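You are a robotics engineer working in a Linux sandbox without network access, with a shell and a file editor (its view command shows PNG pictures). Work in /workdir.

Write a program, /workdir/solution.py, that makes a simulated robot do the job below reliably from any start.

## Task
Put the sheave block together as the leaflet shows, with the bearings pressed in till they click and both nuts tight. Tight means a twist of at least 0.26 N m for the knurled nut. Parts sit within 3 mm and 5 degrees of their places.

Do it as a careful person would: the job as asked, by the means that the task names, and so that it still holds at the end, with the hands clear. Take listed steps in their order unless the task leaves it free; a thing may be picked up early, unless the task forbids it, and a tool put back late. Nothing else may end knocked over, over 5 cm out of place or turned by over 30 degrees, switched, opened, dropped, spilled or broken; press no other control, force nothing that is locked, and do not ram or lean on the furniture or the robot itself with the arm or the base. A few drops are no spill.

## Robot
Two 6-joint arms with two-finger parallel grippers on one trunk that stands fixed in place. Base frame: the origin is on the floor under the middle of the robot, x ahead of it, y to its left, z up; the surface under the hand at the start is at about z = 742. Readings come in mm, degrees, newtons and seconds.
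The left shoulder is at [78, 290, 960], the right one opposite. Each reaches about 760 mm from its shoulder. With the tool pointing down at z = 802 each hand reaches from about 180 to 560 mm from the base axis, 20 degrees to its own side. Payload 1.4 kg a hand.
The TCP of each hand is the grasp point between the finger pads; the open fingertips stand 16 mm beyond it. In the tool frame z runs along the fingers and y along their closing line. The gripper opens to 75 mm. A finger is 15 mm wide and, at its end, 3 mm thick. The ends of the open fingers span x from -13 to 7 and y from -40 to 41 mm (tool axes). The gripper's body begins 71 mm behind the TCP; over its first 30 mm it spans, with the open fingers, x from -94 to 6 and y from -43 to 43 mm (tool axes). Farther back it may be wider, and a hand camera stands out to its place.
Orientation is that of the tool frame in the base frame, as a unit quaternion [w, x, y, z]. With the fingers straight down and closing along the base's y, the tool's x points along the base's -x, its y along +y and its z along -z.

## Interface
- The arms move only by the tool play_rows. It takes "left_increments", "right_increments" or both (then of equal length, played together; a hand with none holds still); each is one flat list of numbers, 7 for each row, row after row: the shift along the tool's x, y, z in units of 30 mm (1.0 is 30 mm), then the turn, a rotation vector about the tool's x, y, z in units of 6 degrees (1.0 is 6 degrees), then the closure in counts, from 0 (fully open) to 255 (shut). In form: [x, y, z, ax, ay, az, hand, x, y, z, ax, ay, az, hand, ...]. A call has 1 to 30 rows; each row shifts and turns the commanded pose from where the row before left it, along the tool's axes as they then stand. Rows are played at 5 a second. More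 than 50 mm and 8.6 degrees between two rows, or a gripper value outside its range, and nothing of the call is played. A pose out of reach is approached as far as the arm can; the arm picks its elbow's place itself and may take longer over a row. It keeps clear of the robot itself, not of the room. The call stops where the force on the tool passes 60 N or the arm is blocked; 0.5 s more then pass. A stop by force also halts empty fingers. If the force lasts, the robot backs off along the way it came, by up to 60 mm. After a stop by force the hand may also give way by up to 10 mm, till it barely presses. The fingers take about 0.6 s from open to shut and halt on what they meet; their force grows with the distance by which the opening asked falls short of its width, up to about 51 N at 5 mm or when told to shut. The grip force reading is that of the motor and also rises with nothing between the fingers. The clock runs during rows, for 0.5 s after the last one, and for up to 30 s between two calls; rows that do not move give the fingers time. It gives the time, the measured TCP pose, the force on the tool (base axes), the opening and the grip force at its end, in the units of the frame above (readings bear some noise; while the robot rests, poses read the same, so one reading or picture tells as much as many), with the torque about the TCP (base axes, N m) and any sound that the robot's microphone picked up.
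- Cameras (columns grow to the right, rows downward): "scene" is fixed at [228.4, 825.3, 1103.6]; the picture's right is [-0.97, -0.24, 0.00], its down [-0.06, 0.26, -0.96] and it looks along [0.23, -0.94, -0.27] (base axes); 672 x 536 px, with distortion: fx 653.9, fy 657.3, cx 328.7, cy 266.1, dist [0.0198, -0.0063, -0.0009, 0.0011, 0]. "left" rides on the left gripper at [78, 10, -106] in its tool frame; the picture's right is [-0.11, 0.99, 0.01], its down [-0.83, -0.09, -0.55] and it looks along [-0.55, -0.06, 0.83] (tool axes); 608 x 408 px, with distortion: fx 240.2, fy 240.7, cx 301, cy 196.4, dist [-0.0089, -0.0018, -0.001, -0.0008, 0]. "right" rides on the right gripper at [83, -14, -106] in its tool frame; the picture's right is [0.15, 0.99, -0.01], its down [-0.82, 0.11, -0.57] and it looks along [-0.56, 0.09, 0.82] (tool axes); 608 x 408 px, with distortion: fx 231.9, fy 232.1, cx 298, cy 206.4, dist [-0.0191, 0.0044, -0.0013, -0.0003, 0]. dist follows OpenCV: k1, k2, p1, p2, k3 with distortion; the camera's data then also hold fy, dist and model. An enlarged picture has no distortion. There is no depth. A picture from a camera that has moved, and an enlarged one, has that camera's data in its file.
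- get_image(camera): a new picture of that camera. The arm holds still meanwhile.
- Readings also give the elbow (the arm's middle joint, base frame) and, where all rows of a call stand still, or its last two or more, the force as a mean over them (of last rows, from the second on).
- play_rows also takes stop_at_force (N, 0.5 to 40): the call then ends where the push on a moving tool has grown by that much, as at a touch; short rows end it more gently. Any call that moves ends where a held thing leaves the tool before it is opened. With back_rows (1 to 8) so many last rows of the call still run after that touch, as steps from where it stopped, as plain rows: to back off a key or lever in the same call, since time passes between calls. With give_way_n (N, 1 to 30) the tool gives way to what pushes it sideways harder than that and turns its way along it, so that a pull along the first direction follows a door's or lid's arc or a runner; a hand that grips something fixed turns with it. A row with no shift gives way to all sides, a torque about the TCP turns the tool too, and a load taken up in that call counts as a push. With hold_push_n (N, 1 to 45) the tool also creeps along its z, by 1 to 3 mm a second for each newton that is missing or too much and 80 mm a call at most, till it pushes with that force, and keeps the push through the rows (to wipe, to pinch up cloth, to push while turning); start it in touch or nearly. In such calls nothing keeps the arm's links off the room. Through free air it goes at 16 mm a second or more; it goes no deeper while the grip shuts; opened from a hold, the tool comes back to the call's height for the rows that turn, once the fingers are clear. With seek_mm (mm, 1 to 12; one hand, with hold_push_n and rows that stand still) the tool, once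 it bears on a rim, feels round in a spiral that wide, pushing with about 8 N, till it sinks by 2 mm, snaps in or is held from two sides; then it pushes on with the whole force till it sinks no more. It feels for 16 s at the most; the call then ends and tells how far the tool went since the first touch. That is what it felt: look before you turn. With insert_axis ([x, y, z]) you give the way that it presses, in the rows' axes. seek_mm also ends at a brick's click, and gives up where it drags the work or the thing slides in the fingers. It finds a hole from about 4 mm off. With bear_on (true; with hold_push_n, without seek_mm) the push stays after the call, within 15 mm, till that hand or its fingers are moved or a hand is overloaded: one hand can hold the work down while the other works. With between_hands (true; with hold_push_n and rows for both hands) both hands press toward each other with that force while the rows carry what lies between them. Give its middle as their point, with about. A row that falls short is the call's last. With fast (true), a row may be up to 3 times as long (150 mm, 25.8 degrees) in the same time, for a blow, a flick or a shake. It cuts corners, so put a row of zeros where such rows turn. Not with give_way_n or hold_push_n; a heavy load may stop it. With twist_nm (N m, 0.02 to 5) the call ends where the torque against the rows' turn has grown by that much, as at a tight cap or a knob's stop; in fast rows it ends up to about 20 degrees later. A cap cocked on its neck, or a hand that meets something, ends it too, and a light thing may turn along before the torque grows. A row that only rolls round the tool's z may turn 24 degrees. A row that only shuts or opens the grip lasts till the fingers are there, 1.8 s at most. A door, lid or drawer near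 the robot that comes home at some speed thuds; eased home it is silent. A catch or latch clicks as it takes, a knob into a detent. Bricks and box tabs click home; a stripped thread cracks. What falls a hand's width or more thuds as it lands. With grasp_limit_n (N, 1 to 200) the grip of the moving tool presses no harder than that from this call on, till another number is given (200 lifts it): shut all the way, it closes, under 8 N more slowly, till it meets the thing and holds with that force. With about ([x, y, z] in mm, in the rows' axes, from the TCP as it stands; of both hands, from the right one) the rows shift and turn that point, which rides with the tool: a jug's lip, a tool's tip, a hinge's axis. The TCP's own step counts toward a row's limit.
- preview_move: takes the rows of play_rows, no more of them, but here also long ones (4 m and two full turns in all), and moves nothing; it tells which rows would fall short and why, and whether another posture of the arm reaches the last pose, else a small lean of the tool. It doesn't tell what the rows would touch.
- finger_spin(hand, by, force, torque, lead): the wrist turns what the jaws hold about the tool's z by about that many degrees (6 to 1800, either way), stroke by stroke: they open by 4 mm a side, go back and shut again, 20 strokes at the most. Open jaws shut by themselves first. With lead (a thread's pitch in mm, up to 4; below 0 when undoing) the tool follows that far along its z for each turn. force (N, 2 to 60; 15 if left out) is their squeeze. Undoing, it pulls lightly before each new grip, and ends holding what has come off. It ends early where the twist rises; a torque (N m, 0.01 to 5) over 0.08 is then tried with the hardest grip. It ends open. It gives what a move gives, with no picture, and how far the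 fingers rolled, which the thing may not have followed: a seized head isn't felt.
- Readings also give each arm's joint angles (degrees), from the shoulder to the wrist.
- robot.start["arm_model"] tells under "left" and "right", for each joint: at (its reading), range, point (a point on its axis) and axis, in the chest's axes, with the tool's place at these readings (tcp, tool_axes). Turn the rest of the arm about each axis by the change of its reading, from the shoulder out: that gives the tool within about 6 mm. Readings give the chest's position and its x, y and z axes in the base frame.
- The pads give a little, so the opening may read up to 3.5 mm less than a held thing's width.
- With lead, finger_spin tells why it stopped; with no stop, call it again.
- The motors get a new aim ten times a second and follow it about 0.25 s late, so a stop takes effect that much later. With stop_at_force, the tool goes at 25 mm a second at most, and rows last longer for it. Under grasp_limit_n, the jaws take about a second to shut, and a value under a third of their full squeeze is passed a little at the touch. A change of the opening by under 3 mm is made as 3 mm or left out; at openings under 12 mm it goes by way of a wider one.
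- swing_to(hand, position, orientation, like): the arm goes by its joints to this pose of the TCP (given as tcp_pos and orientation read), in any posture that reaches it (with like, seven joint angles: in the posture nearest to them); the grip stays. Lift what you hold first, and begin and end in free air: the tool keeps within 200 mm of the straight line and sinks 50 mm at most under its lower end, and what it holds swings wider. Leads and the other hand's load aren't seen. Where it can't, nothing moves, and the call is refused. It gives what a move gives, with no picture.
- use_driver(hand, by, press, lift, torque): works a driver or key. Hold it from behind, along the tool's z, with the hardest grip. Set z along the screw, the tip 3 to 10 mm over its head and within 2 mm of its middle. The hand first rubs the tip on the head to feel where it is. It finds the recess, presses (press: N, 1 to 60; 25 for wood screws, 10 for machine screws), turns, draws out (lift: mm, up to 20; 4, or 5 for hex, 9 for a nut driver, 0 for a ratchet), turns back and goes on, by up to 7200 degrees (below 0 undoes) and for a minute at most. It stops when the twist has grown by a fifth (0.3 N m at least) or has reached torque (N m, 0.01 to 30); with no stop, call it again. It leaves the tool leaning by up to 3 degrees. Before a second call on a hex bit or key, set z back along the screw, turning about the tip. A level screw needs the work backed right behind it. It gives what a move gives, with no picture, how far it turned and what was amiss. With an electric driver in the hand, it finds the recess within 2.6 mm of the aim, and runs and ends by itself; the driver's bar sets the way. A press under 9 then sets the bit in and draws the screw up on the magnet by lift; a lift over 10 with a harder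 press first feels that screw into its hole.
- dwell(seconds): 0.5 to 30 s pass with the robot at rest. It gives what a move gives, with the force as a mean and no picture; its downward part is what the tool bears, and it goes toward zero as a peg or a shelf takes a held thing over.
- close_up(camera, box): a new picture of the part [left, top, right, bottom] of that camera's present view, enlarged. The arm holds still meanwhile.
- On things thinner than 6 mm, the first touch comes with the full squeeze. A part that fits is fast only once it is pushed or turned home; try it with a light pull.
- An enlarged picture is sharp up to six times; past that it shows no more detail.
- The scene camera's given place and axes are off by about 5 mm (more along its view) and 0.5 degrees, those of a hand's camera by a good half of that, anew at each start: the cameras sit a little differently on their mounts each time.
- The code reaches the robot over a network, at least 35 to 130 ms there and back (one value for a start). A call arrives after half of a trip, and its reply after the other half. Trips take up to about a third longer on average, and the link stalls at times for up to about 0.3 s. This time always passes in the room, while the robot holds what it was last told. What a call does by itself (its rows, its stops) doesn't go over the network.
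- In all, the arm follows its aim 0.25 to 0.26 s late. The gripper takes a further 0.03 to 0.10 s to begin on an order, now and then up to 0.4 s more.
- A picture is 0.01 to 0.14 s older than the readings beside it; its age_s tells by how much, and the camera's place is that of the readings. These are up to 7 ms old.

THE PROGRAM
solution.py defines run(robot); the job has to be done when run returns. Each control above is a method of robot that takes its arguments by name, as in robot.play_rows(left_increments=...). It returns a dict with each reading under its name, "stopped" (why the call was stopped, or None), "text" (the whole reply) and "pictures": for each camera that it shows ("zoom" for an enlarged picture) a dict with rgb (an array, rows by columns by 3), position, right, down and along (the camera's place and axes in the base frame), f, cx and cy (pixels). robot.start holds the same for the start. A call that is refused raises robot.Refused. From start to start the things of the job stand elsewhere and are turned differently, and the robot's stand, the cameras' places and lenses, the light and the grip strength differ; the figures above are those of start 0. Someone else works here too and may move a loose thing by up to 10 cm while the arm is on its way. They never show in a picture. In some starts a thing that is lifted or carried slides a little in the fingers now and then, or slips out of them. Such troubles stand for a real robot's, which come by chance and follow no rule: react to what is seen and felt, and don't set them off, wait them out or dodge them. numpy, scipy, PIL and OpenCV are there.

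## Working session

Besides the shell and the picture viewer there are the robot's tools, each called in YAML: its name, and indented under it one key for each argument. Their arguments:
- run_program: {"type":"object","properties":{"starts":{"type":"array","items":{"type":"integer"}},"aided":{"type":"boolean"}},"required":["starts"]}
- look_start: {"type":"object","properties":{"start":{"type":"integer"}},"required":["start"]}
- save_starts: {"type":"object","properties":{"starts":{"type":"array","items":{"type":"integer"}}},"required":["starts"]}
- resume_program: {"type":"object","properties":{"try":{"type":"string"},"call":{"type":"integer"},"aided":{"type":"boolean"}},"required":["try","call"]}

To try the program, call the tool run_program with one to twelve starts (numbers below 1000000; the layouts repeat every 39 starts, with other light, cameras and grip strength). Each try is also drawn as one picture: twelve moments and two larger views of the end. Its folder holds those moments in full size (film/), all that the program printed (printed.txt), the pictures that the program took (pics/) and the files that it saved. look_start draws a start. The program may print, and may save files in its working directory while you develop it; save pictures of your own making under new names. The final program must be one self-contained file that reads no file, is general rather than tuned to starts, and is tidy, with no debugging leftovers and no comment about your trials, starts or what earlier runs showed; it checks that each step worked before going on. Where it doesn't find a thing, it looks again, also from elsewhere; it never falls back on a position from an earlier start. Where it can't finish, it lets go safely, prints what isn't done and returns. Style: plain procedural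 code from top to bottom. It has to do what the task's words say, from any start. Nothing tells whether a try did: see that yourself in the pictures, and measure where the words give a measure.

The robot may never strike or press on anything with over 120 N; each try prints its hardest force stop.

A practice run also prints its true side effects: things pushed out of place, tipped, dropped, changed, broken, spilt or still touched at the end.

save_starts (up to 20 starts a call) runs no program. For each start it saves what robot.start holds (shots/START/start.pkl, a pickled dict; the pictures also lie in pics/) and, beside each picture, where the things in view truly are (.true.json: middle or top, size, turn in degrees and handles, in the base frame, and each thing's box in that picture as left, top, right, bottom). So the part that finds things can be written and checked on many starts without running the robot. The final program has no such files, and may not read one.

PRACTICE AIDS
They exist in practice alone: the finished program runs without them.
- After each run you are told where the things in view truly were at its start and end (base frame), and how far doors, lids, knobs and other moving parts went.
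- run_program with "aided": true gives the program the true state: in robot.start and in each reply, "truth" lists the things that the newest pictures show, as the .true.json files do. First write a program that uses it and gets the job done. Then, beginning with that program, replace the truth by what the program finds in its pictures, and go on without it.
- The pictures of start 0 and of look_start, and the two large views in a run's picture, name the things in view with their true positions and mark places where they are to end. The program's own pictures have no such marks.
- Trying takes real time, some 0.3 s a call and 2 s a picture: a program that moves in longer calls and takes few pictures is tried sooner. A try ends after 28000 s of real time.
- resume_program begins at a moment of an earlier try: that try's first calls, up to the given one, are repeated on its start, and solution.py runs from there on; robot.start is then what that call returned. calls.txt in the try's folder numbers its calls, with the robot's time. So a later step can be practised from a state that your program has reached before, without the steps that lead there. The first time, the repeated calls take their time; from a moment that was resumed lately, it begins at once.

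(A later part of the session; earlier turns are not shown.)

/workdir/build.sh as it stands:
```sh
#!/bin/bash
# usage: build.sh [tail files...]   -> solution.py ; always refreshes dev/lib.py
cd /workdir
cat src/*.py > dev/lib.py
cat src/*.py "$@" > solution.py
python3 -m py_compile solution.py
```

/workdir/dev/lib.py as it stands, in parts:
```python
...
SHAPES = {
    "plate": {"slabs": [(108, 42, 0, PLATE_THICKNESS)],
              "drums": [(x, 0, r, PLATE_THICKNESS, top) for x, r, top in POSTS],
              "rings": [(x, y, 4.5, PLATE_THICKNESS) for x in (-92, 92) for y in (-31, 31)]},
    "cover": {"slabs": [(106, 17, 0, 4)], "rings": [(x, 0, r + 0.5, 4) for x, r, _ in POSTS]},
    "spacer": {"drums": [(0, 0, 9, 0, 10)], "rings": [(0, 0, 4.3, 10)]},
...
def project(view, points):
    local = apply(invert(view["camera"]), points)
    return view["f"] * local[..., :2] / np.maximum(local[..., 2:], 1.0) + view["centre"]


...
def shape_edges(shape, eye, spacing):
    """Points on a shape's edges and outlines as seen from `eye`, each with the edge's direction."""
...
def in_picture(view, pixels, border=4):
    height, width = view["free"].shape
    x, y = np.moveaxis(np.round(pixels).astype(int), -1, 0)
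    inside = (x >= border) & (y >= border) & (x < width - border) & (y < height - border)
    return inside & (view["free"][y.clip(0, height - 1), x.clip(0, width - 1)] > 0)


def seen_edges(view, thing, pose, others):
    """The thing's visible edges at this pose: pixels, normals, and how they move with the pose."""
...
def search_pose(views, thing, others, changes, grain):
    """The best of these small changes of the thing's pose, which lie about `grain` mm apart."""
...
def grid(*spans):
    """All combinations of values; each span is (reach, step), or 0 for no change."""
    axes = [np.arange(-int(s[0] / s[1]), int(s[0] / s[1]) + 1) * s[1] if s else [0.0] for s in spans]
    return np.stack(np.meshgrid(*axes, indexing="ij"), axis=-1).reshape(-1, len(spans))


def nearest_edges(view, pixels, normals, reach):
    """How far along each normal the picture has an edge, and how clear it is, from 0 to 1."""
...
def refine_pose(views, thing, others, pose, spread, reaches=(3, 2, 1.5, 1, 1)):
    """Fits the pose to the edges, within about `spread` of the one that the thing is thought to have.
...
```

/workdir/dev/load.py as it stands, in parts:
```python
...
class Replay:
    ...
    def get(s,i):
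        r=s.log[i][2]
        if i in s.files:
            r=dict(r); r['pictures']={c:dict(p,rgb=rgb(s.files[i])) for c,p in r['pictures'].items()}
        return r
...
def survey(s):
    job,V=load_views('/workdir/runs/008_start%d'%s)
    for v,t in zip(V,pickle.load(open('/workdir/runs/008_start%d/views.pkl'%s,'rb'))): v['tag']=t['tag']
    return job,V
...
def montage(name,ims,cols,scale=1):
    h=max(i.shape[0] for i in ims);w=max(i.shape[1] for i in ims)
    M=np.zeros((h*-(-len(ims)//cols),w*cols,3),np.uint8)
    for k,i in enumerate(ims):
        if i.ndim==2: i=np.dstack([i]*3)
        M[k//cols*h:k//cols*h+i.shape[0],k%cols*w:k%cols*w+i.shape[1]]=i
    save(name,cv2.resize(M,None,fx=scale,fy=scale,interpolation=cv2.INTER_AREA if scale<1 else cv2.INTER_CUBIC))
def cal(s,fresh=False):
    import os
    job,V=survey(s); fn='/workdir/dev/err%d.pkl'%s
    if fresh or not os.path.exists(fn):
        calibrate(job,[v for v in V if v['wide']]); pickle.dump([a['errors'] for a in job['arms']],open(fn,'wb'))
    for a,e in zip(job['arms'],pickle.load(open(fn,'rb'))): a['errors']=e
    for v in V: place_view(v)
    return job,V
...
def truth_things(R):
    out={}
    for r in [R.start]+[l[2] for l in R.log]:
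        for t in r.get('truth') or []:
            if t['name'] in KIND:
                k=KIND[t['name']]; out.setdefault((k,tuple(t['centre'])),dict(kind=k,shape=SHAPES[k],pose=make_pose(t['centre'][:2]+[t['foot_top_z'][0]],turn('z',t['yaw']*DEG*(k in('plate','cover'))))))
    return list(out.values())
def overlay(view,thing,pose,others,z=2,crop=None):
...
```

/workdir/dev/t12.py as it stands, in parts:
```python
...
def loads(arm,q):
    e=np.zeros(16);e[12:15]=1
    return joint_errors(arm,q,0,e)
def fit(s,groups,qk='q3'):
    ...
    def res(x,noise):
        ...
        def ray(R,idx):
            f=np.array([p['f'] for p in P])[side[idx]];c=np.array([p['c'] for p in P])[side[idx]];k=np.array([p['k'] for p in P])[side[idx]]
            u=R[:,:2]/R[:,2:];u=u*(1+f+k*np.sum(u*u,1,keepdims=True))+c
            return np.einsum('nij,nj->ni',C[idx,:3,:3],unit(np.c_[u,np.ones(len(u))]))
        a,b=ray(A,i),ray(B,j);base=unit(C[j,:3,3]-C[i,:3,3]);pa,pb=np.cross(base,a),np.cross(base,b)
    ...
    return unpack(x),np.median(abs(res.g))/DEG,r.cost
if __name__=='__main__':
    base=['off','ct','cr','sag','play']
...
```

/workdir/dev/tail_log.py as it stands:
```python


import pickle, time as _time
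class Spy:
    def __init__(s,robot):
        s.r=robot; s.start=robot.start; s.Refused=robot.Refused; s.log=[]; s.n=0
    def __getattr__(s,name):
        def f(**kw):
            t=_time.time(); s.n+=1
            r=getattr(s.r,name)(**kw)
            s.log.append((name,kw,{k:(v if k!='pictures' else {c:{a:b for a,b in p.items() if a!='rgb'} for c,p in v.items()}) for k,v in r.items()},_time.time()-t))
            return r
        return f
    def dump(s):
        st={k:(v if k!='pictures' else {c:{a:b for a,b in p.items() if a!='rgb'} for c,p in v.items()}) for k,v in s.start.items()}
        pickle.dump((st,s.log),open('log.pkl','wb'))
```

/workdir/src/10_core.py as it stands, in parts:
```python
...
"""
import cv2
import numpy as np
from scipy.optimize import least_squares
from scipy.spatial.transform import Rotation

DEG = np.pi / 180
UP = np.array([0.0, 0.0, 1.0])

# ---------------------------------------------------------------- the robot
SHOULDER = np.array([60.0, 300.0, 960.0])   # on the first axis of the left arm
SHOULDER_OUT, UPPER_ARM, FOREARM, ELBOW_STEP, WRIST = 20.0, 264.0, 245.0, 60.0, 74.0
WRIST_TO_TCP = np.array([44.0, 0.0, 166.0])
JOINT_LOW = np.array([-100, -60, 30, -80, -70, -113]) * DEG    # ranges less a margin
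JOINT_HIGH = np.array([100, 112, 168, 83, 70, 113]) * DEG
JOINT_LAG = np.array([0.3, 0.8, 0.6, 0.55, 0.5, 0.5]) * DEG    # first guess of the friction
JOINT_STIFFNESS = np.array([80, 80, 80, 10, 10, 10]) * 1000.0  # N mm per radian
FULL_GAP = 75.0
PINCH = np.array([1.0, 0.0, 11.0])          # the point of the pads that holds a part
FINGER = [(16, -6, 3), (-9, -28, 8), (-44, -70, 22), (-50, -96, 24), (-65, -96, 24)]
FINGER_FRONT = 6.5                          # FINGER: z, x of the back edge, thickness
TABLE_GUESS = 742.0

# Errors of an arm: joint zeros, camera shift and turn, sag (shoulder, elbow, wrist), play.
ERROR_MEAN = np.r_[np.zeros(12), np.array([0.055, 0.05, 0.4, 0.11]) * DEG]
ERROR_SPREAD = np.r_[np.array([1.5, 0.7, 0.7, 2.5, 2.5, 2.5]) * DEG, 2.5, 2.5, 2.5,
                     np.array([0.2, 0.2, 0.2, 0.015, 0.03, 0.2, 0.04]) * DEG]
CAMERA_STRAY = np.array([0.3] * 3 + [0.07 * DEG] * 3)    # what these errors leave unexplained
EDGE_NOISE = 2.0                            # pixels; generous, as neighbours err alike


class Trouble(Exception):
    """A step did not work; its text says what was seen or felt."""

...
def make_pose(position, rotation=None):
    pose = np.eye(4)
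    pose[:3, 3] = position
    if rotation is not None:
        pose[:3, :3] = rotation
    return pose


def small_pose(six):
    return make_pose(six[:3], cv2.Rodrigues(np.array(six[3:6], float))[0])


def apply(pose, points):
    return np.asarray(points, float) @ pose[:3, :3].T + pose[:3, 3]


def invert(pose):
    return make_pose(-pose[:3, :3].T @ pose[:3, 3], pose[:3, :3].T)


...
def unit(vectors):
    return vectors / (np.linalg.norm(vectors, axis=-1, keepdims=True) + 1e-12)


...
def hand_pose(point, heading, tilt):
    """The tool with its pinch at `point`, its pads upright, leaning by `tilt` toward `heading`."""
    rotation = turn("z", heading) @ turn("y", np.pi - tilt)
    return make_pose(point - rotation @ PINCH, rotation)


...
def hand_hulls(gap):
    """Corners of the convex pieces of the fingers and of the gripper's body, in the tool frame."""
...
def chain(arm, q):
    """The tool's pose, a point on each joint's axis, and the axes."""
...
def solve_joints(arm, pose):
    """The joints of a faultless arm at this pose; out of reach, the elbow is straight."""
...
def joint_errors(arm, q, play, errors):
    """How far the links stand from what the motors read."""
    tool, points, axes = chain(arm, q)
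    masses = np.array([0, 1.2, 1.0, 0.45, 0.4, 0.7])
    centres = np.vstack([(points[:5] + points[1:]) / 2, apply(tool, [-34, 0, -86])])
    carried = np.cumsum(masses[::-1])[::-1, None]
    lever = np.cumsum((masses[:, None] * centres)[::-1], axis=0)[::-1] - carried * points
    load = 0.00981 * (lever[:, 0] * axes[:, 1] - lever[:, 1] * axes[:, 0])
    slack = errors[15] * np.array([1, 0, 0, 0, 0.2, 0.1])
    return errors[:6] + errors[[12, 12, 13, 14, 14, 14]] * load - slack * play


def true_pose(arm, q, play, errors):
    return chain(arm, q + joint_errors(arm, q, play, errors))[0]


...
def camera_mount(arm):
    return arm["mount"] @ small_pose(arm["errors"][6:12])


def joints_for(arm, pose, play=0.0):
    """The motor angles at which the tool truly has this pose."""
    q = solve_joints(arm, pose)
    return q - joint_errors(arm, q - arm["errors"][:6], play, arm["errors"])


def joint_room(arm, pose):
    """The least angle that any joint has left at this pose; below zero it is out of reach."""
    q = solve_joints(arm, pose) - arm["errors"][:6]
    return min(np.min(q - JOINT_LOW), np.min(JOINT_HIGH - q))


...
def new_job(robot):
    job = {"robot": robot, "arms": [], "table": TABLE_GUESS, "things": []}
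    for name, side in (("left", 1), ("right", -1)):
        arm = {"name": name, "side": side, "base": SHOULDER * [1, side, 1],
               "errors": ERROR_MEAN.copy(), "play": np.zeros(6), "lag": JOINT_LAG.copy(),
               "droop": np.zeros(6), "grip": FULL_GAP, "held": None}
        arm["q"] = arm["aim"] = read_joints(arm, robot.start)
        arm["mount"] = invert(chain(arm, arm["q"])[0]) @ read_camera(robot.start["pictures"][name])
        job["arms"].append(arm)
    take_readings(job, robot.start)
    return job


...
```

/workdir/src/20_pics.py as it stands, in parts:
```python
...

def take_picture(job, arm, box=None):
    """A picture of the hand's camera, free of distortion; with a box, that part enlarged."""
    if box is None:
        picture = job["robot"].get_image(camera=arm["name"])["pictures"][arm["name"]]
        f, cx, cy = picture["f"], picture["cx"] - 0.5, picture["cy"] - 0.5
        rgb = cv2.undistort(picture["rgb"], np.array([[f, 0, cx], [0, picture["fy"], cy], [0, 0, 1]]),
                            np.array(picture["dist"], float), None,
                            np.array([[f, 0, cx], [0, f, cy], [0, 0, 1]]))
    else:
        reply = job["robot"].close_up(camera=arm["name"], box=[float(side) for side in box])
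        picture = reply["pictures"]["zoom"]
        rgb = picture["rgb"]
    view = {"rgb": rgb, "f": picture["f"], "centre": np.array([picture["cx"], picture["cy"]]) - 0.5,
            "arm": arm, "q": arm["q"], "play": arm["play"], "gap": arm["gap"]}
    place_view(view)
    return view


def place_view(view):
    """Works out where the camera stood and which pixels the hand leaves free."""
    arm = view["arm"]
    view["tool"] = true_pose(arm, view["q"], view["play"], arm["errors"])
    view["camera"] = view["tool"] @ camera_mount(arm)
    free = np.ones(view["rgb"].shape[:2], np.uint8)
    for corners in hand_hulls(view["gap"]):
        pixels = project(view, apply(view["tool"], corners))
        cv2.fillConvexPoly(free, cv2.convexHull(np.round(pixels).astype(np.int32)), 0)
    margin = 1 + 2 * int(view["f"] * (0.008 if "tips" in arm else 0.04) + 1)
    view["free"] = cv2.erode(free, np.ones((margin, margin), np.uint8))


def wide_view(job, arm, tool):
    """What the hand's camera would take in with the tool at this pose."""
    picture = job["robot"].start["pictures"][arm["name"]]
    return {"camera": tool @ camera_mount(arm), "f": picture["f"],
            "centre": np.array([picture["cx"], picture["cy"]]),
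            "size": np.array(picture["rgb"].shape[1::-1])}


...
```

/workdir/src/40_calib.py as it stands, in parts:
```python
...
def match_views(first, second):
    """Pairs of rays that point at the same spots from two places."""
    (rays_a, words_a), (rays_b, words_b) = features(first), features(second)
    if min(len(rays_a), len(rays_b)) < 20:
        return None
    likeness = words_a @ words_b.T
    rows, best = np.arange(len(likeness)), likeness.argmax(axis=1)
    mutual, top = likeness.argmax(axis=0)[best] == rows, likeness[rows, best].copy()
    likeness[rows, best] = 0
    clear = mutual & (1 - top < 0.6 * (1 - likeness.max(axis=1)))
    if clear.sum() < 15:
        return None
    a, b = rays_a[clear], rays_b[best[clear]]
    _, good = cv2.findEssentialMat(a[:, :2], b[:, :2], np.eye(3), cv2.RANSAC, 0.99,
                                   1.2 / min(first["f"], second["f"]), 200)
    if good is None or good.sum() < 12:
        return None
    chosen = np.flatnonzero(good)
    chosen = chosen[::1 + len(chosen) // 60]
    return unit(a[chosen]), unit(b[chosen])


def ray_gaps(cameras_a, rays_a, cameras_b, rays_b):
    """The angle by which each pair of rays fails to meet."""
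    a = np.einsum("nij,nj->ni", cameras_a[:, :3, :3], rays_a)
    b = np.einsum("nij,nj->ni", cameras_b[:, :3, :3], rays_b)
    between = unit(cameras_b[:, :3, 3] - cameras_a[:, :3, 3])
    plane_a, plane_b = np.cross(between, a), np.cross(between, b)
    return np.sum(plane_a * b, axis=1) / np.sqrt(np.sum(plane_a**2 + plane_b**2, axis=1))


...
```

View /workdir/v/a.png

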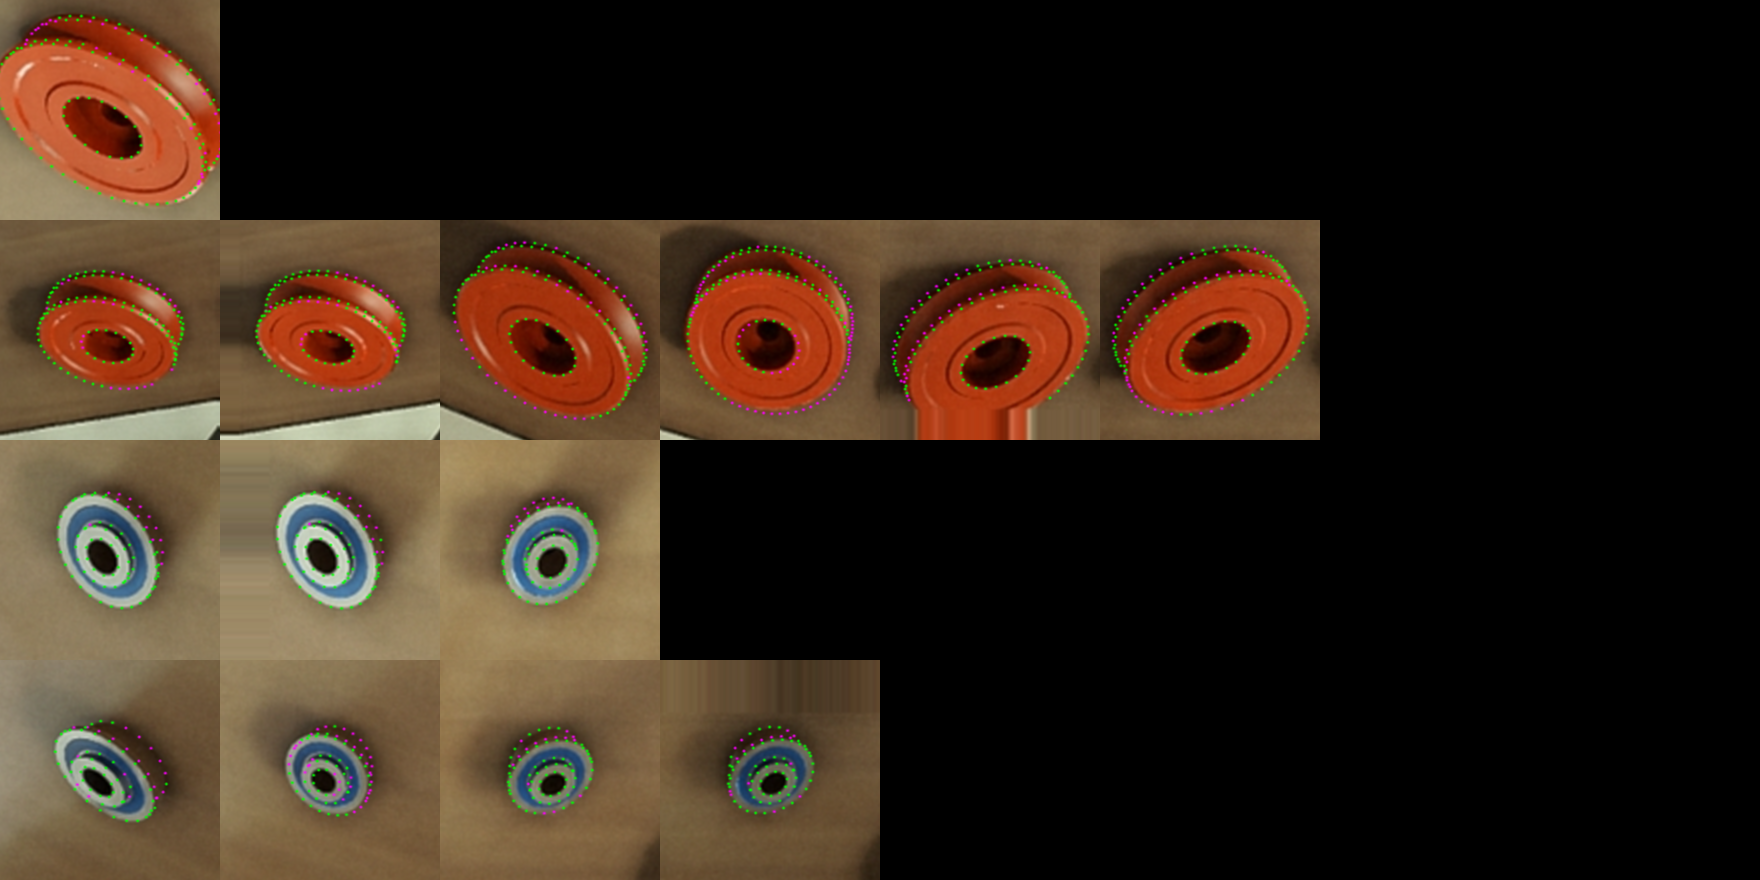

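```bash
cd /workdir/dev && cat > t18.py <<'EOF'
from load import *
import os
from t12 import loads
def controls(s):
    fn='ctl%d.pkl'%s
    if os.path.exists(fn): return pickle.load(open(fn,'rb'))
    job,V=cal(s); T=truth_things(job['robot']); O=[]
    for t in T:
        if t['kind'] in('plate','cover'): continue
        vs=[v for v in V if v['tag']=='tile' and in_picture(v,project(v,t['pose'][:3,3]),30) and np.linalg.norm(v['camera'][:3,3]-t['pose'][:3,3])<650]
        if len({id(v['q']) for v in vs})<2: continue
        p=search_pose(vs,t,[],grid((30,3),(30,3),(24,3),0,0,0),3)
        p,sh,H=refine_pose(vs,t,[],p,[50,50,50,1e-4,1e-4,.05])
        if sh<.55: continue
        top=np.array([0,0,max(d[4] for d in t['shape']['drums'])]); u=dict(t,pose=p)
        for v in V:
            if v['wide'] and v['tag']=='high' and np.linalg.norm(v['camera'][:3,3]-p[:3,3])>450: continue
            if not in_picture(v,project(v,p[:3,3]),15): continue
            p2,sh,H=refine_pose([v],u,[],p,[3,3,.01,1e-4,1e-4,1e-4])
            if sh>.6: O.append((v['arm']['name'],v['q'],v['play'],unit(apply(invert(v['camera'])@p2,top)),apply(t['pose'],top)))
    pickle.dump((job['arms'],O),open(fn,'wb')); return job['arms'],O
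G={'off':(6,4*DEG),'ct':(3,2.),'cr':(3,.2*DEG),'sag':(6,.3*DEG),'play':(6,.1*DEG),'gain':(6,.02),'base':(3,20.),'tilt':(2,3*DEG),'cbig':(3,20.)}
def fit(s,k,groups):
    arms,O=controls(s); arm=arms[k]; O=[o for o in O if o[0]==arm['name']]
    Q={o[1].tobytes():o for o in O}; idx=np.array([list(Q).index(o[1].tobytes()) for o in O]); Q=list(Q.values())
    R=np.array([o[3] for o in O]);P=np.array([o[4] for o in O]);L=[loads(arm,o[1]) for o in Q]
    def un(x):
        d={g:np.zeros(G[g][0]) for g in G};k=0
        for g in groups: d[g]=x[k:k+G[g][0]]*G[g][1];k+=G[g][0]
        return d
    def res(x):
        p=un(x);b=make_pose(arm['base']);B=b@small_pose(np.r_[p['base'],p['tilt'],0])@invert(b)
        C=np.array([B@chain(arm,o[1]+p['off']+p['sag']*l-p['play']*o[2]+p['gain']*(o[1]-np.array([0,20,80,60,0,0])*DEG))[0]@arm['mount']@small_pose(np.r_[p['ct']+p['cbig'],p['cr']]) for o,l in zip(Q,L)])[idx]
        e=np.cross(np.einsum('nij,nj->ni',C[:,:3,:3],R),P-C[:,:3,3]); res.e=np.linalg.norm(e,axis=1)
        return np.r_[(e/np.sqrt(np.sqrt(1+res.e[:,None]**2))).ravel(),x]
    r=least_squares(res,np.zeros(sum(G[g][0] for g in groups))); res(r.x)
    return un(r.x),np.median(res.e),len(O)
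if __name__=='__main__':
    b=['off','ct','cr','sag','play']
    for s in (0,3,10,20,29):
        for k in(0,1):
            print(s,k,[round(float(fit(s,k,b+e)[1]),2) for e in([],['base'],['tilt'],['cbig'],['base','tilt'],['base','tilt','gain'])],end=' ')
            p=fit(s,k,b+['base','tilt'])[0]; print(p['base'],p['tilt']/DEG,p['off']/DEG,p['sag'][1:5]/DEG)
EOF
time python3 t18.py
```

```text
0 0 [1.26, 0.83, 0.5, 1.24, 0.45, 0.44] [ 1.52  1.03 -0.82] [ 0.17 -1.02] [ 0.18 -0.09  0.19  0.01 -0.    3.2 ] [ 0.04  0.08 -0.01  0.1 ]
0 1 [1.28, 0.54, 0.61, 1.24, 0.44, 0.49] [ 3.89  1.11 -4.09] [ 0.13 -0.46] [ 0.92 -0.19 -0.69  1.15 -2.3  -0.38] [ 0.04  0.09  0.19 -0.  ]
3 0 [1.32, 0.39, 0.61, 1.27, 0.22, 0.21] [15.28  2.27  3.12] [-0.2  -1.68] [-0.15  0.77  2.43  1.65 -0.29  0.13] [0.02 0.09 0.03 0.08]
3 1 [1.31, 0.7, 0.79, 1.39, 0.41, 0.32] [-10.55  -4.11  -2.86] [-0.11 -1.16] [-0.61  0.52 -0.88 -2.29  2.9   0.07] [ 0.06 -0.    0.1  -0.  ]
10 0 [1.2, 0.88, 0.37, 1.33, 0.34, 0.35] [ 2.01  0.97 -2.58] [ 0.21 -1.44] [-0.02  0.45 -0.14  0.66 -0.05  2.63] [0.05 0.04 0.12 0.08]
10 1 [2.81, 0.83, 0.98, 2.87, 0.49, 0.44] [13.12  0.97 -3.59] [ 0.18 -1.32] [ 0.47  0.61 -0.11  2.7  -1.43 -1.24] [0.05 0.16 0.06 0.16]
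20 0 [0.71, 0.51, 0.56, 0.54, 0.44, 0.36] [-4.43 -5.95  0.43] [ 0.41 -1.63] [ 0.21  0.31  0.22 -0.01  1.41  2.64] [ 0.06 -0.02 -0.06  0.01]
20 1 [2.74, 0.56, 1.12, 2.53, 0.38, 0.33] [17.86 -5.81 -8.33] [-0.33 -1.05] [ 0.1   0.41  0.5   3.94  1.42 -4.47] [ 0.04 -0.04 -0.05  0.  ]
29 0 [0.64, 0.57, 0.69, 0.7, 0.41, 0.34] [-7.52 -0.93  4.21] [ 0.17 -0.72] [ 0.18 -0.3  -0.01 -1.58  0.18  1.51] [0.07 0.02 0.01 0.09]
29 1 [0.95, 0.83, 0.6, 1.02, 0.51, 0.5] [2.21 1.33 1.6 ] [ 0.15 -1.18] [ 0.4   0.24 -0.42 -0.09 -1.05  1.71] [0.05 0.22 0.17 0.1 ]
real	0m42.380s
user	0m59.944s
sys	0m1.419s
```

```bash
cd /workdir/dev && cat > t19.py <<'EOF'
import t18
from t18 import *
G['sag']=(6,np.array([0,.06,.06,.3,.3,0])*DEG)
E=[];PP=[]
pts=[(x,y,z) for z in(780,880,1000) for x in(280,400,520) for y in(-50,150,350)]
for s in (0,3,10,20,29):
    for k in(0,1):
        p,m,n=fit(s,k,['off','ct','cr','sag','play','base','tilt']);arm=controls(s)[0][k];b=make_pose(arm['base']);B=b@small_pose(np.r_[p['base'],p['tilt'],0])@invert(b)
        e=[];PP.append(p)
        for x,y,z in pts:
            q=solve_joints(arm,hand_pose(np.array([x,y*arm['side'],z]),0,0))
            e.append(((B@chain(arm,q+p['off']+p['sag']*loads(arm,q))[0])-chain(arm,q)[0])[:3,3]*[1,arm['side'],1])
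        E.append(e)
E=np.array(E)
for p,m,sd in zip(pts,E.mean(0),E.std(0)): print(p,m,sd)
for g in('off','ct','cr','sag','play','base','tilt'):
    X=np.array([p[g] for p in PP])/(1 if g in('ct','base') else DEG); print(g,X.mean(0),X.std(0))
EOF
python3 t19.py
```

```text
(280, -50, 780) [ 2.29  5.43 -3.76] [2.42 8.97 2.97]
(280, 150, 780) [ 0.43  3.25 -0.07] [2.53 6.12 2.58]
(280, 350, 780) [-0.49 -1.52  1.1 ] [4.13 2.24 2.77]
(400, -50, 780) [ 1.4   4.33 -3.22] [1.46 6.44 2.78]
(400, 150, 780) [-0.19  2.3   0.15] [2.37 3.94 2.66]
(400, 350, 780) [-0.7  -1.26  1.17] [3.5  1.78 2.93]
(520, -50, 780) [ 1.03  3.58 -2.26] [1.21 4.96 2.69]
(520, 150, 780) [-0.12  1.55 -0.25] [1.14 2.32 2.8 ]
(520, 350, 780) [-0.57 -1.14  0.67] [2.34 1.95 3.14]
(280, -50, 880) [ 1.42  3.66 -3.87] [2.66 8.25 3.09]
(280, 150, 880) [-0.1   2.22 -0.3 ] [1.81 5.71 2.71]
(280, 350, 880) [-0.85 -1.33  0.84] [3.26 2.03 2.9 ]
(400, -50, 880) [ 1.06  2.68 -3.06] [2.11 5.72 2.75]
(400, 150, 880) [-0.44  1.44  0.04] [1.62 3.67 2.72]
(400, 350, 880) [-0.87 -1.14  1.04] [2.85 1.61 3.01]
(520, -50, 880) [ 0.74  2.5  -2.07] [1.45 4.75 2.68]
(520, 150, 880) [-0.04  0.82 -0.09] [1.26 2.07 2.78]
(520, 350, 880) [-0.25 -1.03  0.69] [2.18 1.75 3.13]
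(280, -50, 1000) [ 0.53  1.33 -3.84] [3.41 7.07 2.99]
(280, 150, 1000) [-0.68  0.96 -0.38] [1.49 5.19 2.8 ]
(280, 350, 1000) [-1.25 -1.09  0.75] [2.58 1.92 3.  ]
(400, -50, 1000) [ 0.51  1.32 -2.54] [2.5  5.58 2.73]
(400, 150, 1000) [-0.59  0.35  0.05] [1.29 3.27 2.7 ]
(400, 350, 1000) [-0.96 -0.99  1.02] [2.38 1.55 3.02]
(520, -50, 1000) [ 0.4   1.42 -1.71] [1.82 4.63 2.67]
(520, 150, 1000) [-0.19  0.2   0.21] [1.65 2.11 2.74]
(520, 350, 1000) [-0.35 -0.93  0.95] [2.48 1.49 3.04]
off [0.18 0.53 0.29 0.62 0.08 0.58] [0.4  0.47 0.9  1.79 1.45 2.17]
ct [ 0.07  0.29 -0.27] [0.67 1.61 1.95]
cr [0.08 0.05 0.03] [0.11 0.1  0.07]
sag [0.   0.04 0.01 0.07 0.06 0.  ] [0.   0.01 0.01 0.1  0.06 0.  ]
play [0.12 0.05 0.01 0.01 0.07 0.04] [0.02 0.02 0.03 0.03 0.05 0.03]
base [ 2.86 -0.96 -0.97] [9.34 3.   3.61]
tilt [ 0.09 -1.21] [0.2  0.39]
```

```bash
cd /workdir && python3 - <<'EOF'
p='src/10_core.py'; s=open(p).read()
a=s.index('# Errors of an arm'); b=s.index('CAMERA_STRAY')
s=s[:a]+'''# Errors of an arm: joint zeros (6), shift and turn of the camera (6) and of the arm's foot (6),
# sag for each N m at the shoulder, elbow and wrist (3), and play (1).
ERROR_MEAN = np.r_[0, 0.4, np.zeros(14), -1.2, 0, 0.045, 0.03, 0.15, 0.12] * DEG
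ERROR_SPREAD = np.r_[np.array([0.5, 0.6, 1, 2.5, 2.5, 2.5]) * DEG, 2.5, 2.5, 2.5, [0.2 * DEG] * 3,
                     10, 4, 4, np.array([0.3, 0.45, 0.01, 0.015, 0.03, 0.2, 0.04]) * DEG]
MOUNT_ERRORS, FOOT_ERRORS = slice(6, 12), slice(12, 18)
'''+s[b:]
s=s.replace('''    slack = errors[15] * np.array([1, 0, 0, 0, 0.2, 0.1])
    return errors[:6] + errors[[12, 12, 13, 14, 14, 14]] * load - slack * play


def true_pose(arm, q, play, errors):
    return chain(arm, q + joint_errors(arm, q, play, errors))[0]
''','''    slack = errors[21] * np.array([1, 0.3, 0, 0, 0.4, 0.25])
    return errors[:6] + errors[[18, 18, 19, 20, 20, 20]] * load - slack * play


def foot_error(arm, errors):
    return make_pose(arm["base"]) @ small_pose(errors[FOOT_ERRORS]) @ make_pose(-arm["base"])


def true_pose(arm, q, play, errors):
    return foot_error(arm, errors) @ chain(arm, q + joint_errors(arm, q, play, errors))[0]
''')
s=s.replace('small_pose(arm["errors"][6:12])','small_pose(arm["errors"][MOUNT_ERRORS])')
s=s.replace('''    q = solve_joints(arm, pose)
    return q - joint''','''    q = solve_joints(arm, invert(foot_error(arm, arm["errors"])) @ pose)
    return q - joint''')
s=s.replace('''    q = solve_joints(arm, pose) - arm["errors"][:6]''','''    q = solve_joints(arm, invert(foot_error(arm, arm["errors"])) @ pose) - arm["errors"][:6]''')
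open(p,'w').write(s)

p='src/40_calib.py'; s=open(p).read()
s=s[:s.index('def ray_gaps')]+'''def ray_misses(cameras_a, rays_a, cameras_b, rays_b, heights):
    """The angles by which pairs of rays fail to meet, and to meet at their known heights."""
    a = np.einsum("nij,nj->ni", cameras_a[:, :3, :3], rays_a)
    b = np.einsum("nij,nj->ni", cameras_b[:, :3, :3], rays_b)
    eye_a, eye_b = cameras_a[:, :3, 3], cameras_b[:, :3, 3]
    plane_a, plane_b = np.cross(unit(eye_b - eye_a), a), np.cross(unit(eye_b - eye_a), b)
    gaps = np.sum(plane_a * b, axis=1) / np.sqrt(np.sum(plane_a**2 + plane_b**2, axis=1))
    far_a, far_b = (heights - eye_a[:, 2]) / a[:, 2], (heights - eye_b[:, 2]) / b[:, 2]
    apart = eye_a + far_a[:, None] * a - eye_b - far_b[:, None] * b
    apart = np.sum(apart * unit(np.cross(plane_a, UP)), axis=1)
    return np.where(np.isnan(heights), gaps, apart / np.hypot(far_a / a[:, 2], far_b / b[:, 2]))


def link_views(job, view):
    """Adds a wide picture, and what it has in common with the earlier ones, to the calibration."""
    for other in job["stations"]:
        apart = np.linalg.norm(view["camera"][:3, 3] - other["camera"][:3, 3])
        for a, b in zip(*(match_views(view, other) if apart > 30 else ((), ()))):
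            job["links"].append([len(job["stations"]), other["station"], *a, *b, np.nan])
    view["station"] = len(job["stations"])
    job["stations"].append(view)


def calibrate(job, more_links=()):
    """Finds the errors of both arms, and the table's height, such that all the linked rays meet.

    A link holds two stations, a ray from each, and the spot's height over the table, if known.
    """
    views, links = job["stations"], np.array([*job["links"], *more_links])
    if len(links) < 200:
        raise Trouble("the pictures have too little in common to calibrate the arms")
    i, j, a, b = links[:, 0].astype(int), links[:, 1].astype(int), links[:, 2:5], links[:, 5:8]
    shared, rows = 2 * len(ERROR_MEAN) + 1, np.arange(len(links))

    def cameras_at(values):
        errors = dict(zip(("left", "right"), values[1:shared].reshape(2, -1)))
        return np.array([true_pose(v["arm"], v["q"], v["play"], errors[v["arm"]["name"]])
                         @ v["arm"]["mount"] @ small_pose(errors[v["arm"]["name"]][MOUNT_ERRORS])
                         @ small_pose(stray) for v, stray in zip(views, values[shared:].reshape(-1, 6))])

    strays = np.tile(CAMERA_STRAY, len(views))
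    values = np.hstack([job["table"], *(arm["errors"] for arm in job["arms"]), 0 * strays])
    mean = np.hstack([job["table"], *(arm["prior"][0] for arm in job["arms"]), 0 * strays])
    trust = block_diag(0.01, *(arm["prior"][1] for arm in job["arms"]), np.diag(strays**-2))
    for noise in (0.03, 0.02, 0.01, 0.005, 0.003, 0.002, 0.001, 0.001, 0.001):
        cameras, heights = cameras_at(values), values[0] + links[:, 8]
        misses = ray_misses(cameras[i], a, cameras[j], b, heights)
        slopes = np.zeros((len(links), len(values)))
        for k, nudge in enumerate(np.eye(shared, len(values)) * 1e-5):
            moved = cameras_at(values + nudge)
            slopes[:, k] = ray_misses(moved[i], a, moved[j], b, heights + nudge[0]) - misses
        for k, nudge in enumerate(np.eye(6) * 1e-5, shared):
            moved = cameras @ small_pose(nudge)
            slopes[rows, k + 6 * i] = ray_misses(moved[i], a, cameras[j], b, heights) - misses
            slopes[rows, k + 6 * j] = ray_misses(cameras[i], a, moved[j], b, heights) - misses
        slopes /= 1e-5
        weighted = slopes.T / (noise**2 + misses**2)
        values -= np.linalg.solve(weighted @ slopes + trust, weighted @ misses + trust @ (values - mean))
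    if np.median(np.abs(misses)) > 0.15 * DEG:
        raise Trouble("the pictures do not agree with the arms' readings")
    job["table"] = values[0]
    for arm, errors in zip(job["arms"], values[1:shared].reshape(2, -1)):
        arm["errors"] = errors
    for view in views + job["views"]:
        place_view(view)
    return misses, values[shared:].reshape(-1, 6)


'''
s=s.replace("return None","return (), ()")
open(p,'w').write(s)
p='src/10_core.py'; s=open(p).read()
s=s.replace("from scipy.optimize import least_squares","from scipy.linalg import block_diag")
s=s.replace('''"table": TABLE_GUESS, "things": []}''','''"table": TABLE_GUESS, "things": [],
           "views": [], "stations": [], "links": []}''')
s=s.replace('''"droop": np.zeros(6), "grip": FULL_GAP, "held": None}''','''"droop": np.zeros(6), "grip": FULL_GAP, "held": None, "blur": 0.04,
               "prior": (ERROR_MEAN.copy(), np.diag(ERROR_SPREAD**-2))}''')
open(p,'w').write(s)
p='src/20_pics.py'; s=open(p).read()
a=s.index('def take_picture'); b=s.index('def wide_view')
s=s[:a]+'''def take_picture(job, arm, box=None):
    """A picture of the hand's camera, free of distortion; with a box, that part enlarged."""
    if box is None:
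        picture = job["robot"].get_image(camera=arm["name"])["pictures"][arm["name"]]
    else:
        reply = job["robot"].close_up(camera=arm["name"], box=[float(side) for side in box])
        picture = reply["pictures"]["zoom"]
    f, cx, cy = picture["f"], picture["cx"] - 0.5, picture["cy"] - 0.5
    rgb, filled = picture["rgb"], np.full(picture["rgb"].shape[:2], 255, np.uint8)
    if box is None and picture.get("dist") is not None:
        lenses = [np.array([[f, 0, cx], [0, fy, cy], [0, 0, 1]]) for fy in (picture["fy"], f)]
        rgb, filled = (cv2.undistort(image, lenses[0], np.array(picture["dist"], float), None, lenses[1])
                       for image in (rgb, filled))
    view = {"rgb": rgb, "filled": filled // 255, "f": f, "centre": np.array([cx, cy]),
            "arm": arm, "q": arm["q"], "play": arm["play"], "gap": arm["gap"]}
    place_view(view)
    return view


def place_view(view):
    """Works out where the camera stood and which pixels the hand leaves free."""
    arm, free = view["arm"], view["filled"].copy()
    view["tool"] = true_pose(arm, view["q"], view["play"], arm["errors"])
    view["camera"] = view["tool"] @ camera_mount(arm)
    for corners in hand_hulls(view["gap"]):
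        pixels = project(view, apply(view["tool"], corners))
        cv2.fillConvexPoly(free, cv2.convexHull(np.round(pixels).astype(np.int32)), 0)
    margin = 3 + 2 * int(view["f"] * arm["blur"])
    view["free"] = cv2.erode(free, np.ones((margin, margin), np.uint8))


'''+s[b:]
open(p,'w').write(s)
p='dev/load.py'; s=open(p).read()
a=s.index('def cal('); b=s.index('KIND=')
s=s[:a]+s[b:]+'''from scipy.optimize import least_squares
def cal(s,fresh=False,tags=('high','low')):
    import os
    job,V=survey(s); fn='/workdir/dev/err%d.pkl'%s; T=truth_things(job['robot'])
    if fresh or not os.path.exists(fn):
        for a in job['arms']:
            if 'find_fingertips' in globals(): find_fingertips(a,[v for v in V if v['tag']=='tips' and v['arm'] is a])
        for v in V:
            if v['tag'] in tags: link_views(job,v)
            if v['tag']=='tile': v['station']=len(job['stations'])-1; job['views'].append(v)
        calibrate(job)
        job['table']=[t for t in T if t['kind']=='plate'][0]['pose'][2,3]
        for t in T:
            t['truth']=t['pose']; t['rest']=t['pose'][2,3]-job['table']
            vs=views_of(job['views'],t)
            p=search_pose(vs,t,[],grid((18,3),(15,3),(12,3),0,0,0),3)
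            t['pose'],t['share'],H=refine_pose(vs,t,[],p,[50,50,5,1e-4,1e-4,.05])
        m,st=calibrate(job,part_links(job,[t for t in T if t['share']>.5]))
        print('miss',np.median(abs(m))/DEG,'stray',st.std(0)/np.r_[1,1,1,DEG,DEG,DEG])
        for t in T:
            vs=views_of(job['views'],t)
            p=search_pose(vs,t,[],grid((6,2),(6,2),(6,2),0,0,0),2)
            t['pose'],t['share'],H=refine_pose(vs,t,[],p,[50,50,5,1e-4,1e-4,.05])
        pickle.dump(([a['errors'] for a in job['arms']],T,job['table']),open(fn,'wb'))
    E,job['things'],job['table']=pickle.load(open(fn,'rb'))
    for t in job['things']: t['shape']=SHAPES[t['kind']]
    for a,e in zip(job['arms'],E): a['errors']=e
    for v in V: place_view(v)
    return job,V
'''
open(p,'w').write(s)
EOF
cat > src/45_find.py <<'EOF'
# ---------------------------------------------------------------- finding the parts
def height_of(thing):
    return max(solid[-1] for key in ("drums", "slabs") for solid in thing["shape"].get(key, []))


def views_of(views, thing):
    """The pictures that show the thing best, one from each station."""
    place, best = thing["pose"][:3, 3], {}
    for view in sorted(views, key=lambda v: np.linalg.norm(project(v, place) - v["free"].shape[::-1] / np.array(2))):
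        if np.linalg.norm(view["camera"][:3, 3] - place) < 700 and in_picture(view, project(view, place), 15):
            best.setdefault(view["station"], view)
    return list(best.values())


def part_links(job, things):
    """Links for the calibration, from the tops of round parts whose height over the table is known."""
    links = []
    for thing in things:
        rays = []
        for view in views_of(job["views"], thing) if "slabs" not in thing["shape"] else []:
            pose, share, _ = refine_pose([view], thing, things, thing["pose"], [3, 3] + [1e-4] * 4)
            if share > 0.55:
                rays.append((view["station"], unit(apply(invert(view["camera"]) @ pose, height_of(thing) * UP))))
        links += [[i, j, *a, *b, height] for (i, a), (j, b) in combinations(rays, 2)
                  for height in (np.nan, thing["rest"] + height_of(thing))]
    return links


EOF
sed -i 's/^import cv2$/from itertools import combinations\n\nimport cv2/' src/10_core.py
./build.sh dev/tail_log.py dev/tail_survey.py
cat > dev/t14.py <<'EOF'
from load import *
for s in (0,3,4,10,20,29):
    job,V=cal(s,True); D=np.array([t['pose'][:3,3]-t['truth'][:3,3] for t in job['things']])
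    print(s,np.median(D,0),1.48*np.median(abs(D-np.median(D,0)),0),abs(D-np.median(D,0)).max(0),round(min(t['share'] for t in job['things']),2))
EOF
cd dev; time python3 t14.py
```

```text
miss 0.026668107936790877 stray [0.35 0.1  0.15 0.04 0.09 0.07]
0 [-2.56 -4.22  1.5 ] [2.23 0.59 0.39] [3.07 3.7  4.45] 0.58
miss 0.029826879067429295 stray [0.44 0.37 0.28 0.07 0.11 0.07]
3 [-1.4   5.85 -0.31] [1.95 1.11 0.74] [5.65 1.89 1.58] 0.49
miss 0.028389757869328708 stray [0.23 0.1  0.12 0.03 0.07 0.05]
4 [-12.93  -2.94   0.83] [1.89 0.53 0.36] [2.93 6.13 6.1 ] 0.53
miss 0.033814075741209294 stray [0.34 0.22 0.17 0.03 0.09 0.05]
10 [-6.52 -3.11 -0.4 ] [1.07 0.58 0.73] [2.86 1.44 1.69] 0.48
miss 0.026428154654023355 stray [0.31 0.15 0.15 0.03 0.09 0.05]
20 [-7.83  3.19  2.03] [1.23 0.53 0.73] [2.15 4.71 2.4 ] 0.6
miss 0.02485947449395268 stray [0.37 0.17 0.17 0.04 0.1  0.06]
29 [ 4.21 -3.21 -1.08] [1.73 0.64 1.18] [5.22 1.21 3.35] 0.6
real	1m13.408s
user	2m4.251s
sys	0m2.033s
```

```bash
cd /workdir/dev && cat > geo.py <<'EOF'
from load import *
def geofit(make,g,obs,fixed=(),iters=(4,3,2,1.5,1,1,1)):
    """obs: list of [view,thing(prior),pose,others,spread]; g: dict"""
    keys=[k for k in g if k not in fixed]
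    for reach in iters:
        Hs=np.eye(len(keys))*.1;bs=np.zeros(len(keys));SH=[]
        for o in obs:
            view,thing,pose,others,spread=o; thing['shape']=make(g)
            pose,sh,Hp=refine_pose([view],thing,others,pose,spread,(reach,reach)); o[2]=pose; SH.append(sh)
            eye=view['camera'][:3,3]; sp=4*np.linalg.norm(eye-pose[:3,3])/view['f']; e=apply(invert(pose),eye)
            px,n,flow=seen_edges(view,thing,pose,others)
            if len(px)<10: continue
            allp=project(view,apply(pose,shape_edges(make(g),e,sp)[:,:3]))
            idx=[np.argmin(abs(allp-p).sum(1)) for p in px]
            try: Jg=np.array([np.sum((project(view,apply(pose,shape_edges(make({**g,k:g[k]+1e-5}),e,sp)[:,:3]))-allp)[idx]*n,1)/1e-5 for k in keys]).T
            except ValueError: continue
            off,c=nearest_edges(view,px,n,reach); w=c/(1+(off/reach)**2)**2/EDGE_NOISE**2
            Jp=np.einsum('ni,nij->nj',n,flow); Hp=(Jp.T*w)@Jp+np.diag(np.array(spread,float)**-2); X=(Jg.T*w)@Jp
            Hs+=(Jg.T*w)@Jg-X@np.linalg.solve(Hp,X.T); bs+=(Jg.T*w)@off
        d=np.linalg.solve(Hs,bs)
        for k,x in zip(keys,d): g[k]+=x
    print('share',np.round(np.percentile(SH,[0,10,50,100]),2),' '.join('%s=%.2f(%.2f)'%(k,g[k],s) for k,s in zip(keys,np.sqrt(np.diag(np.linalg.inv(Hs))))))
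    return g
EOF
cat > t20.py <<'EOF'
from geo import *
def make(g):
    P=[(-g['a'],g['ra'],g['ha']),(g['a'],g['ra'],g['ha']),(0,g['rm'],g['hm']),(-g['e'],g['re'],g['he']),(g['e'],g['re'],g['he'])]
    return {'slabs':[(g['L'],g['W'],0,g['t'])],'drums':[(x,0,r,g['t'],h) for x,r,h in P],'rings':[(x*g['hx'],y*g['hy'],g['hr'],g['t']) for x in(-1,1) for y in(-1,1)]}
g=dict(L=108,W=42,t=6,a=55,ra=4,ha=72.5,rm=4,hm=57,e=94,re=3,he=57,hx=92,hy=31,hr=4.5)
obs=[]
for s in(0,3,4,10,20,29):
    job,V=cal(s); T=job['things']; plate=[t for t in T if t['kind']=='plate'][0]
    for v in V:
        if v['tag']=='plate': obs.append([v,plate,search_pose([v],plate,T,grid((4,1),(4,1),0,0,0,0),1),T,[3,3,2,.3*DEG,.3*DEG,1*DEG]])
geofit(make,g,obs,['L'],(6,6,4,4,3,3,2,2,1.5,1,1,1))
montage('a',[overlay(*[obs[k][i] for i in(0,1,2,3)],1.5) for k in(3,26,36,48)],2)
D=np.array([np.r_[(d:=invert(o[1]['pose'])@o[2])[:3,3],cv2.Rodrigues(d[:3,:3])[0].ravel()/DEG] for o in obs]); print(D.mean(0),D.std(0))
EOF
time python3 t20.py
```

```text
share [0.69 0.75 0.81 0.89] W=41.85(0.02) t=5.93(0.04) a=54.09(0.02) ra=3.96(0.01) ha=71.52(0.09) rm=3.99(0.02) hm=54.76(0.10) e=94.18(0.03) re=2.98(0.01) he=54.67(0.10) hx=92.14(0.04) hy=29.05(0.04) hr=4.45(0.02)
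[ 0.01 -0.27  0.31  0.01  0.02  0.07] [0.98 1.42 0.89 0.09 0.08 0.23]
real	0m28.546s
user	0m30.103s
sys	0m0.444s
```

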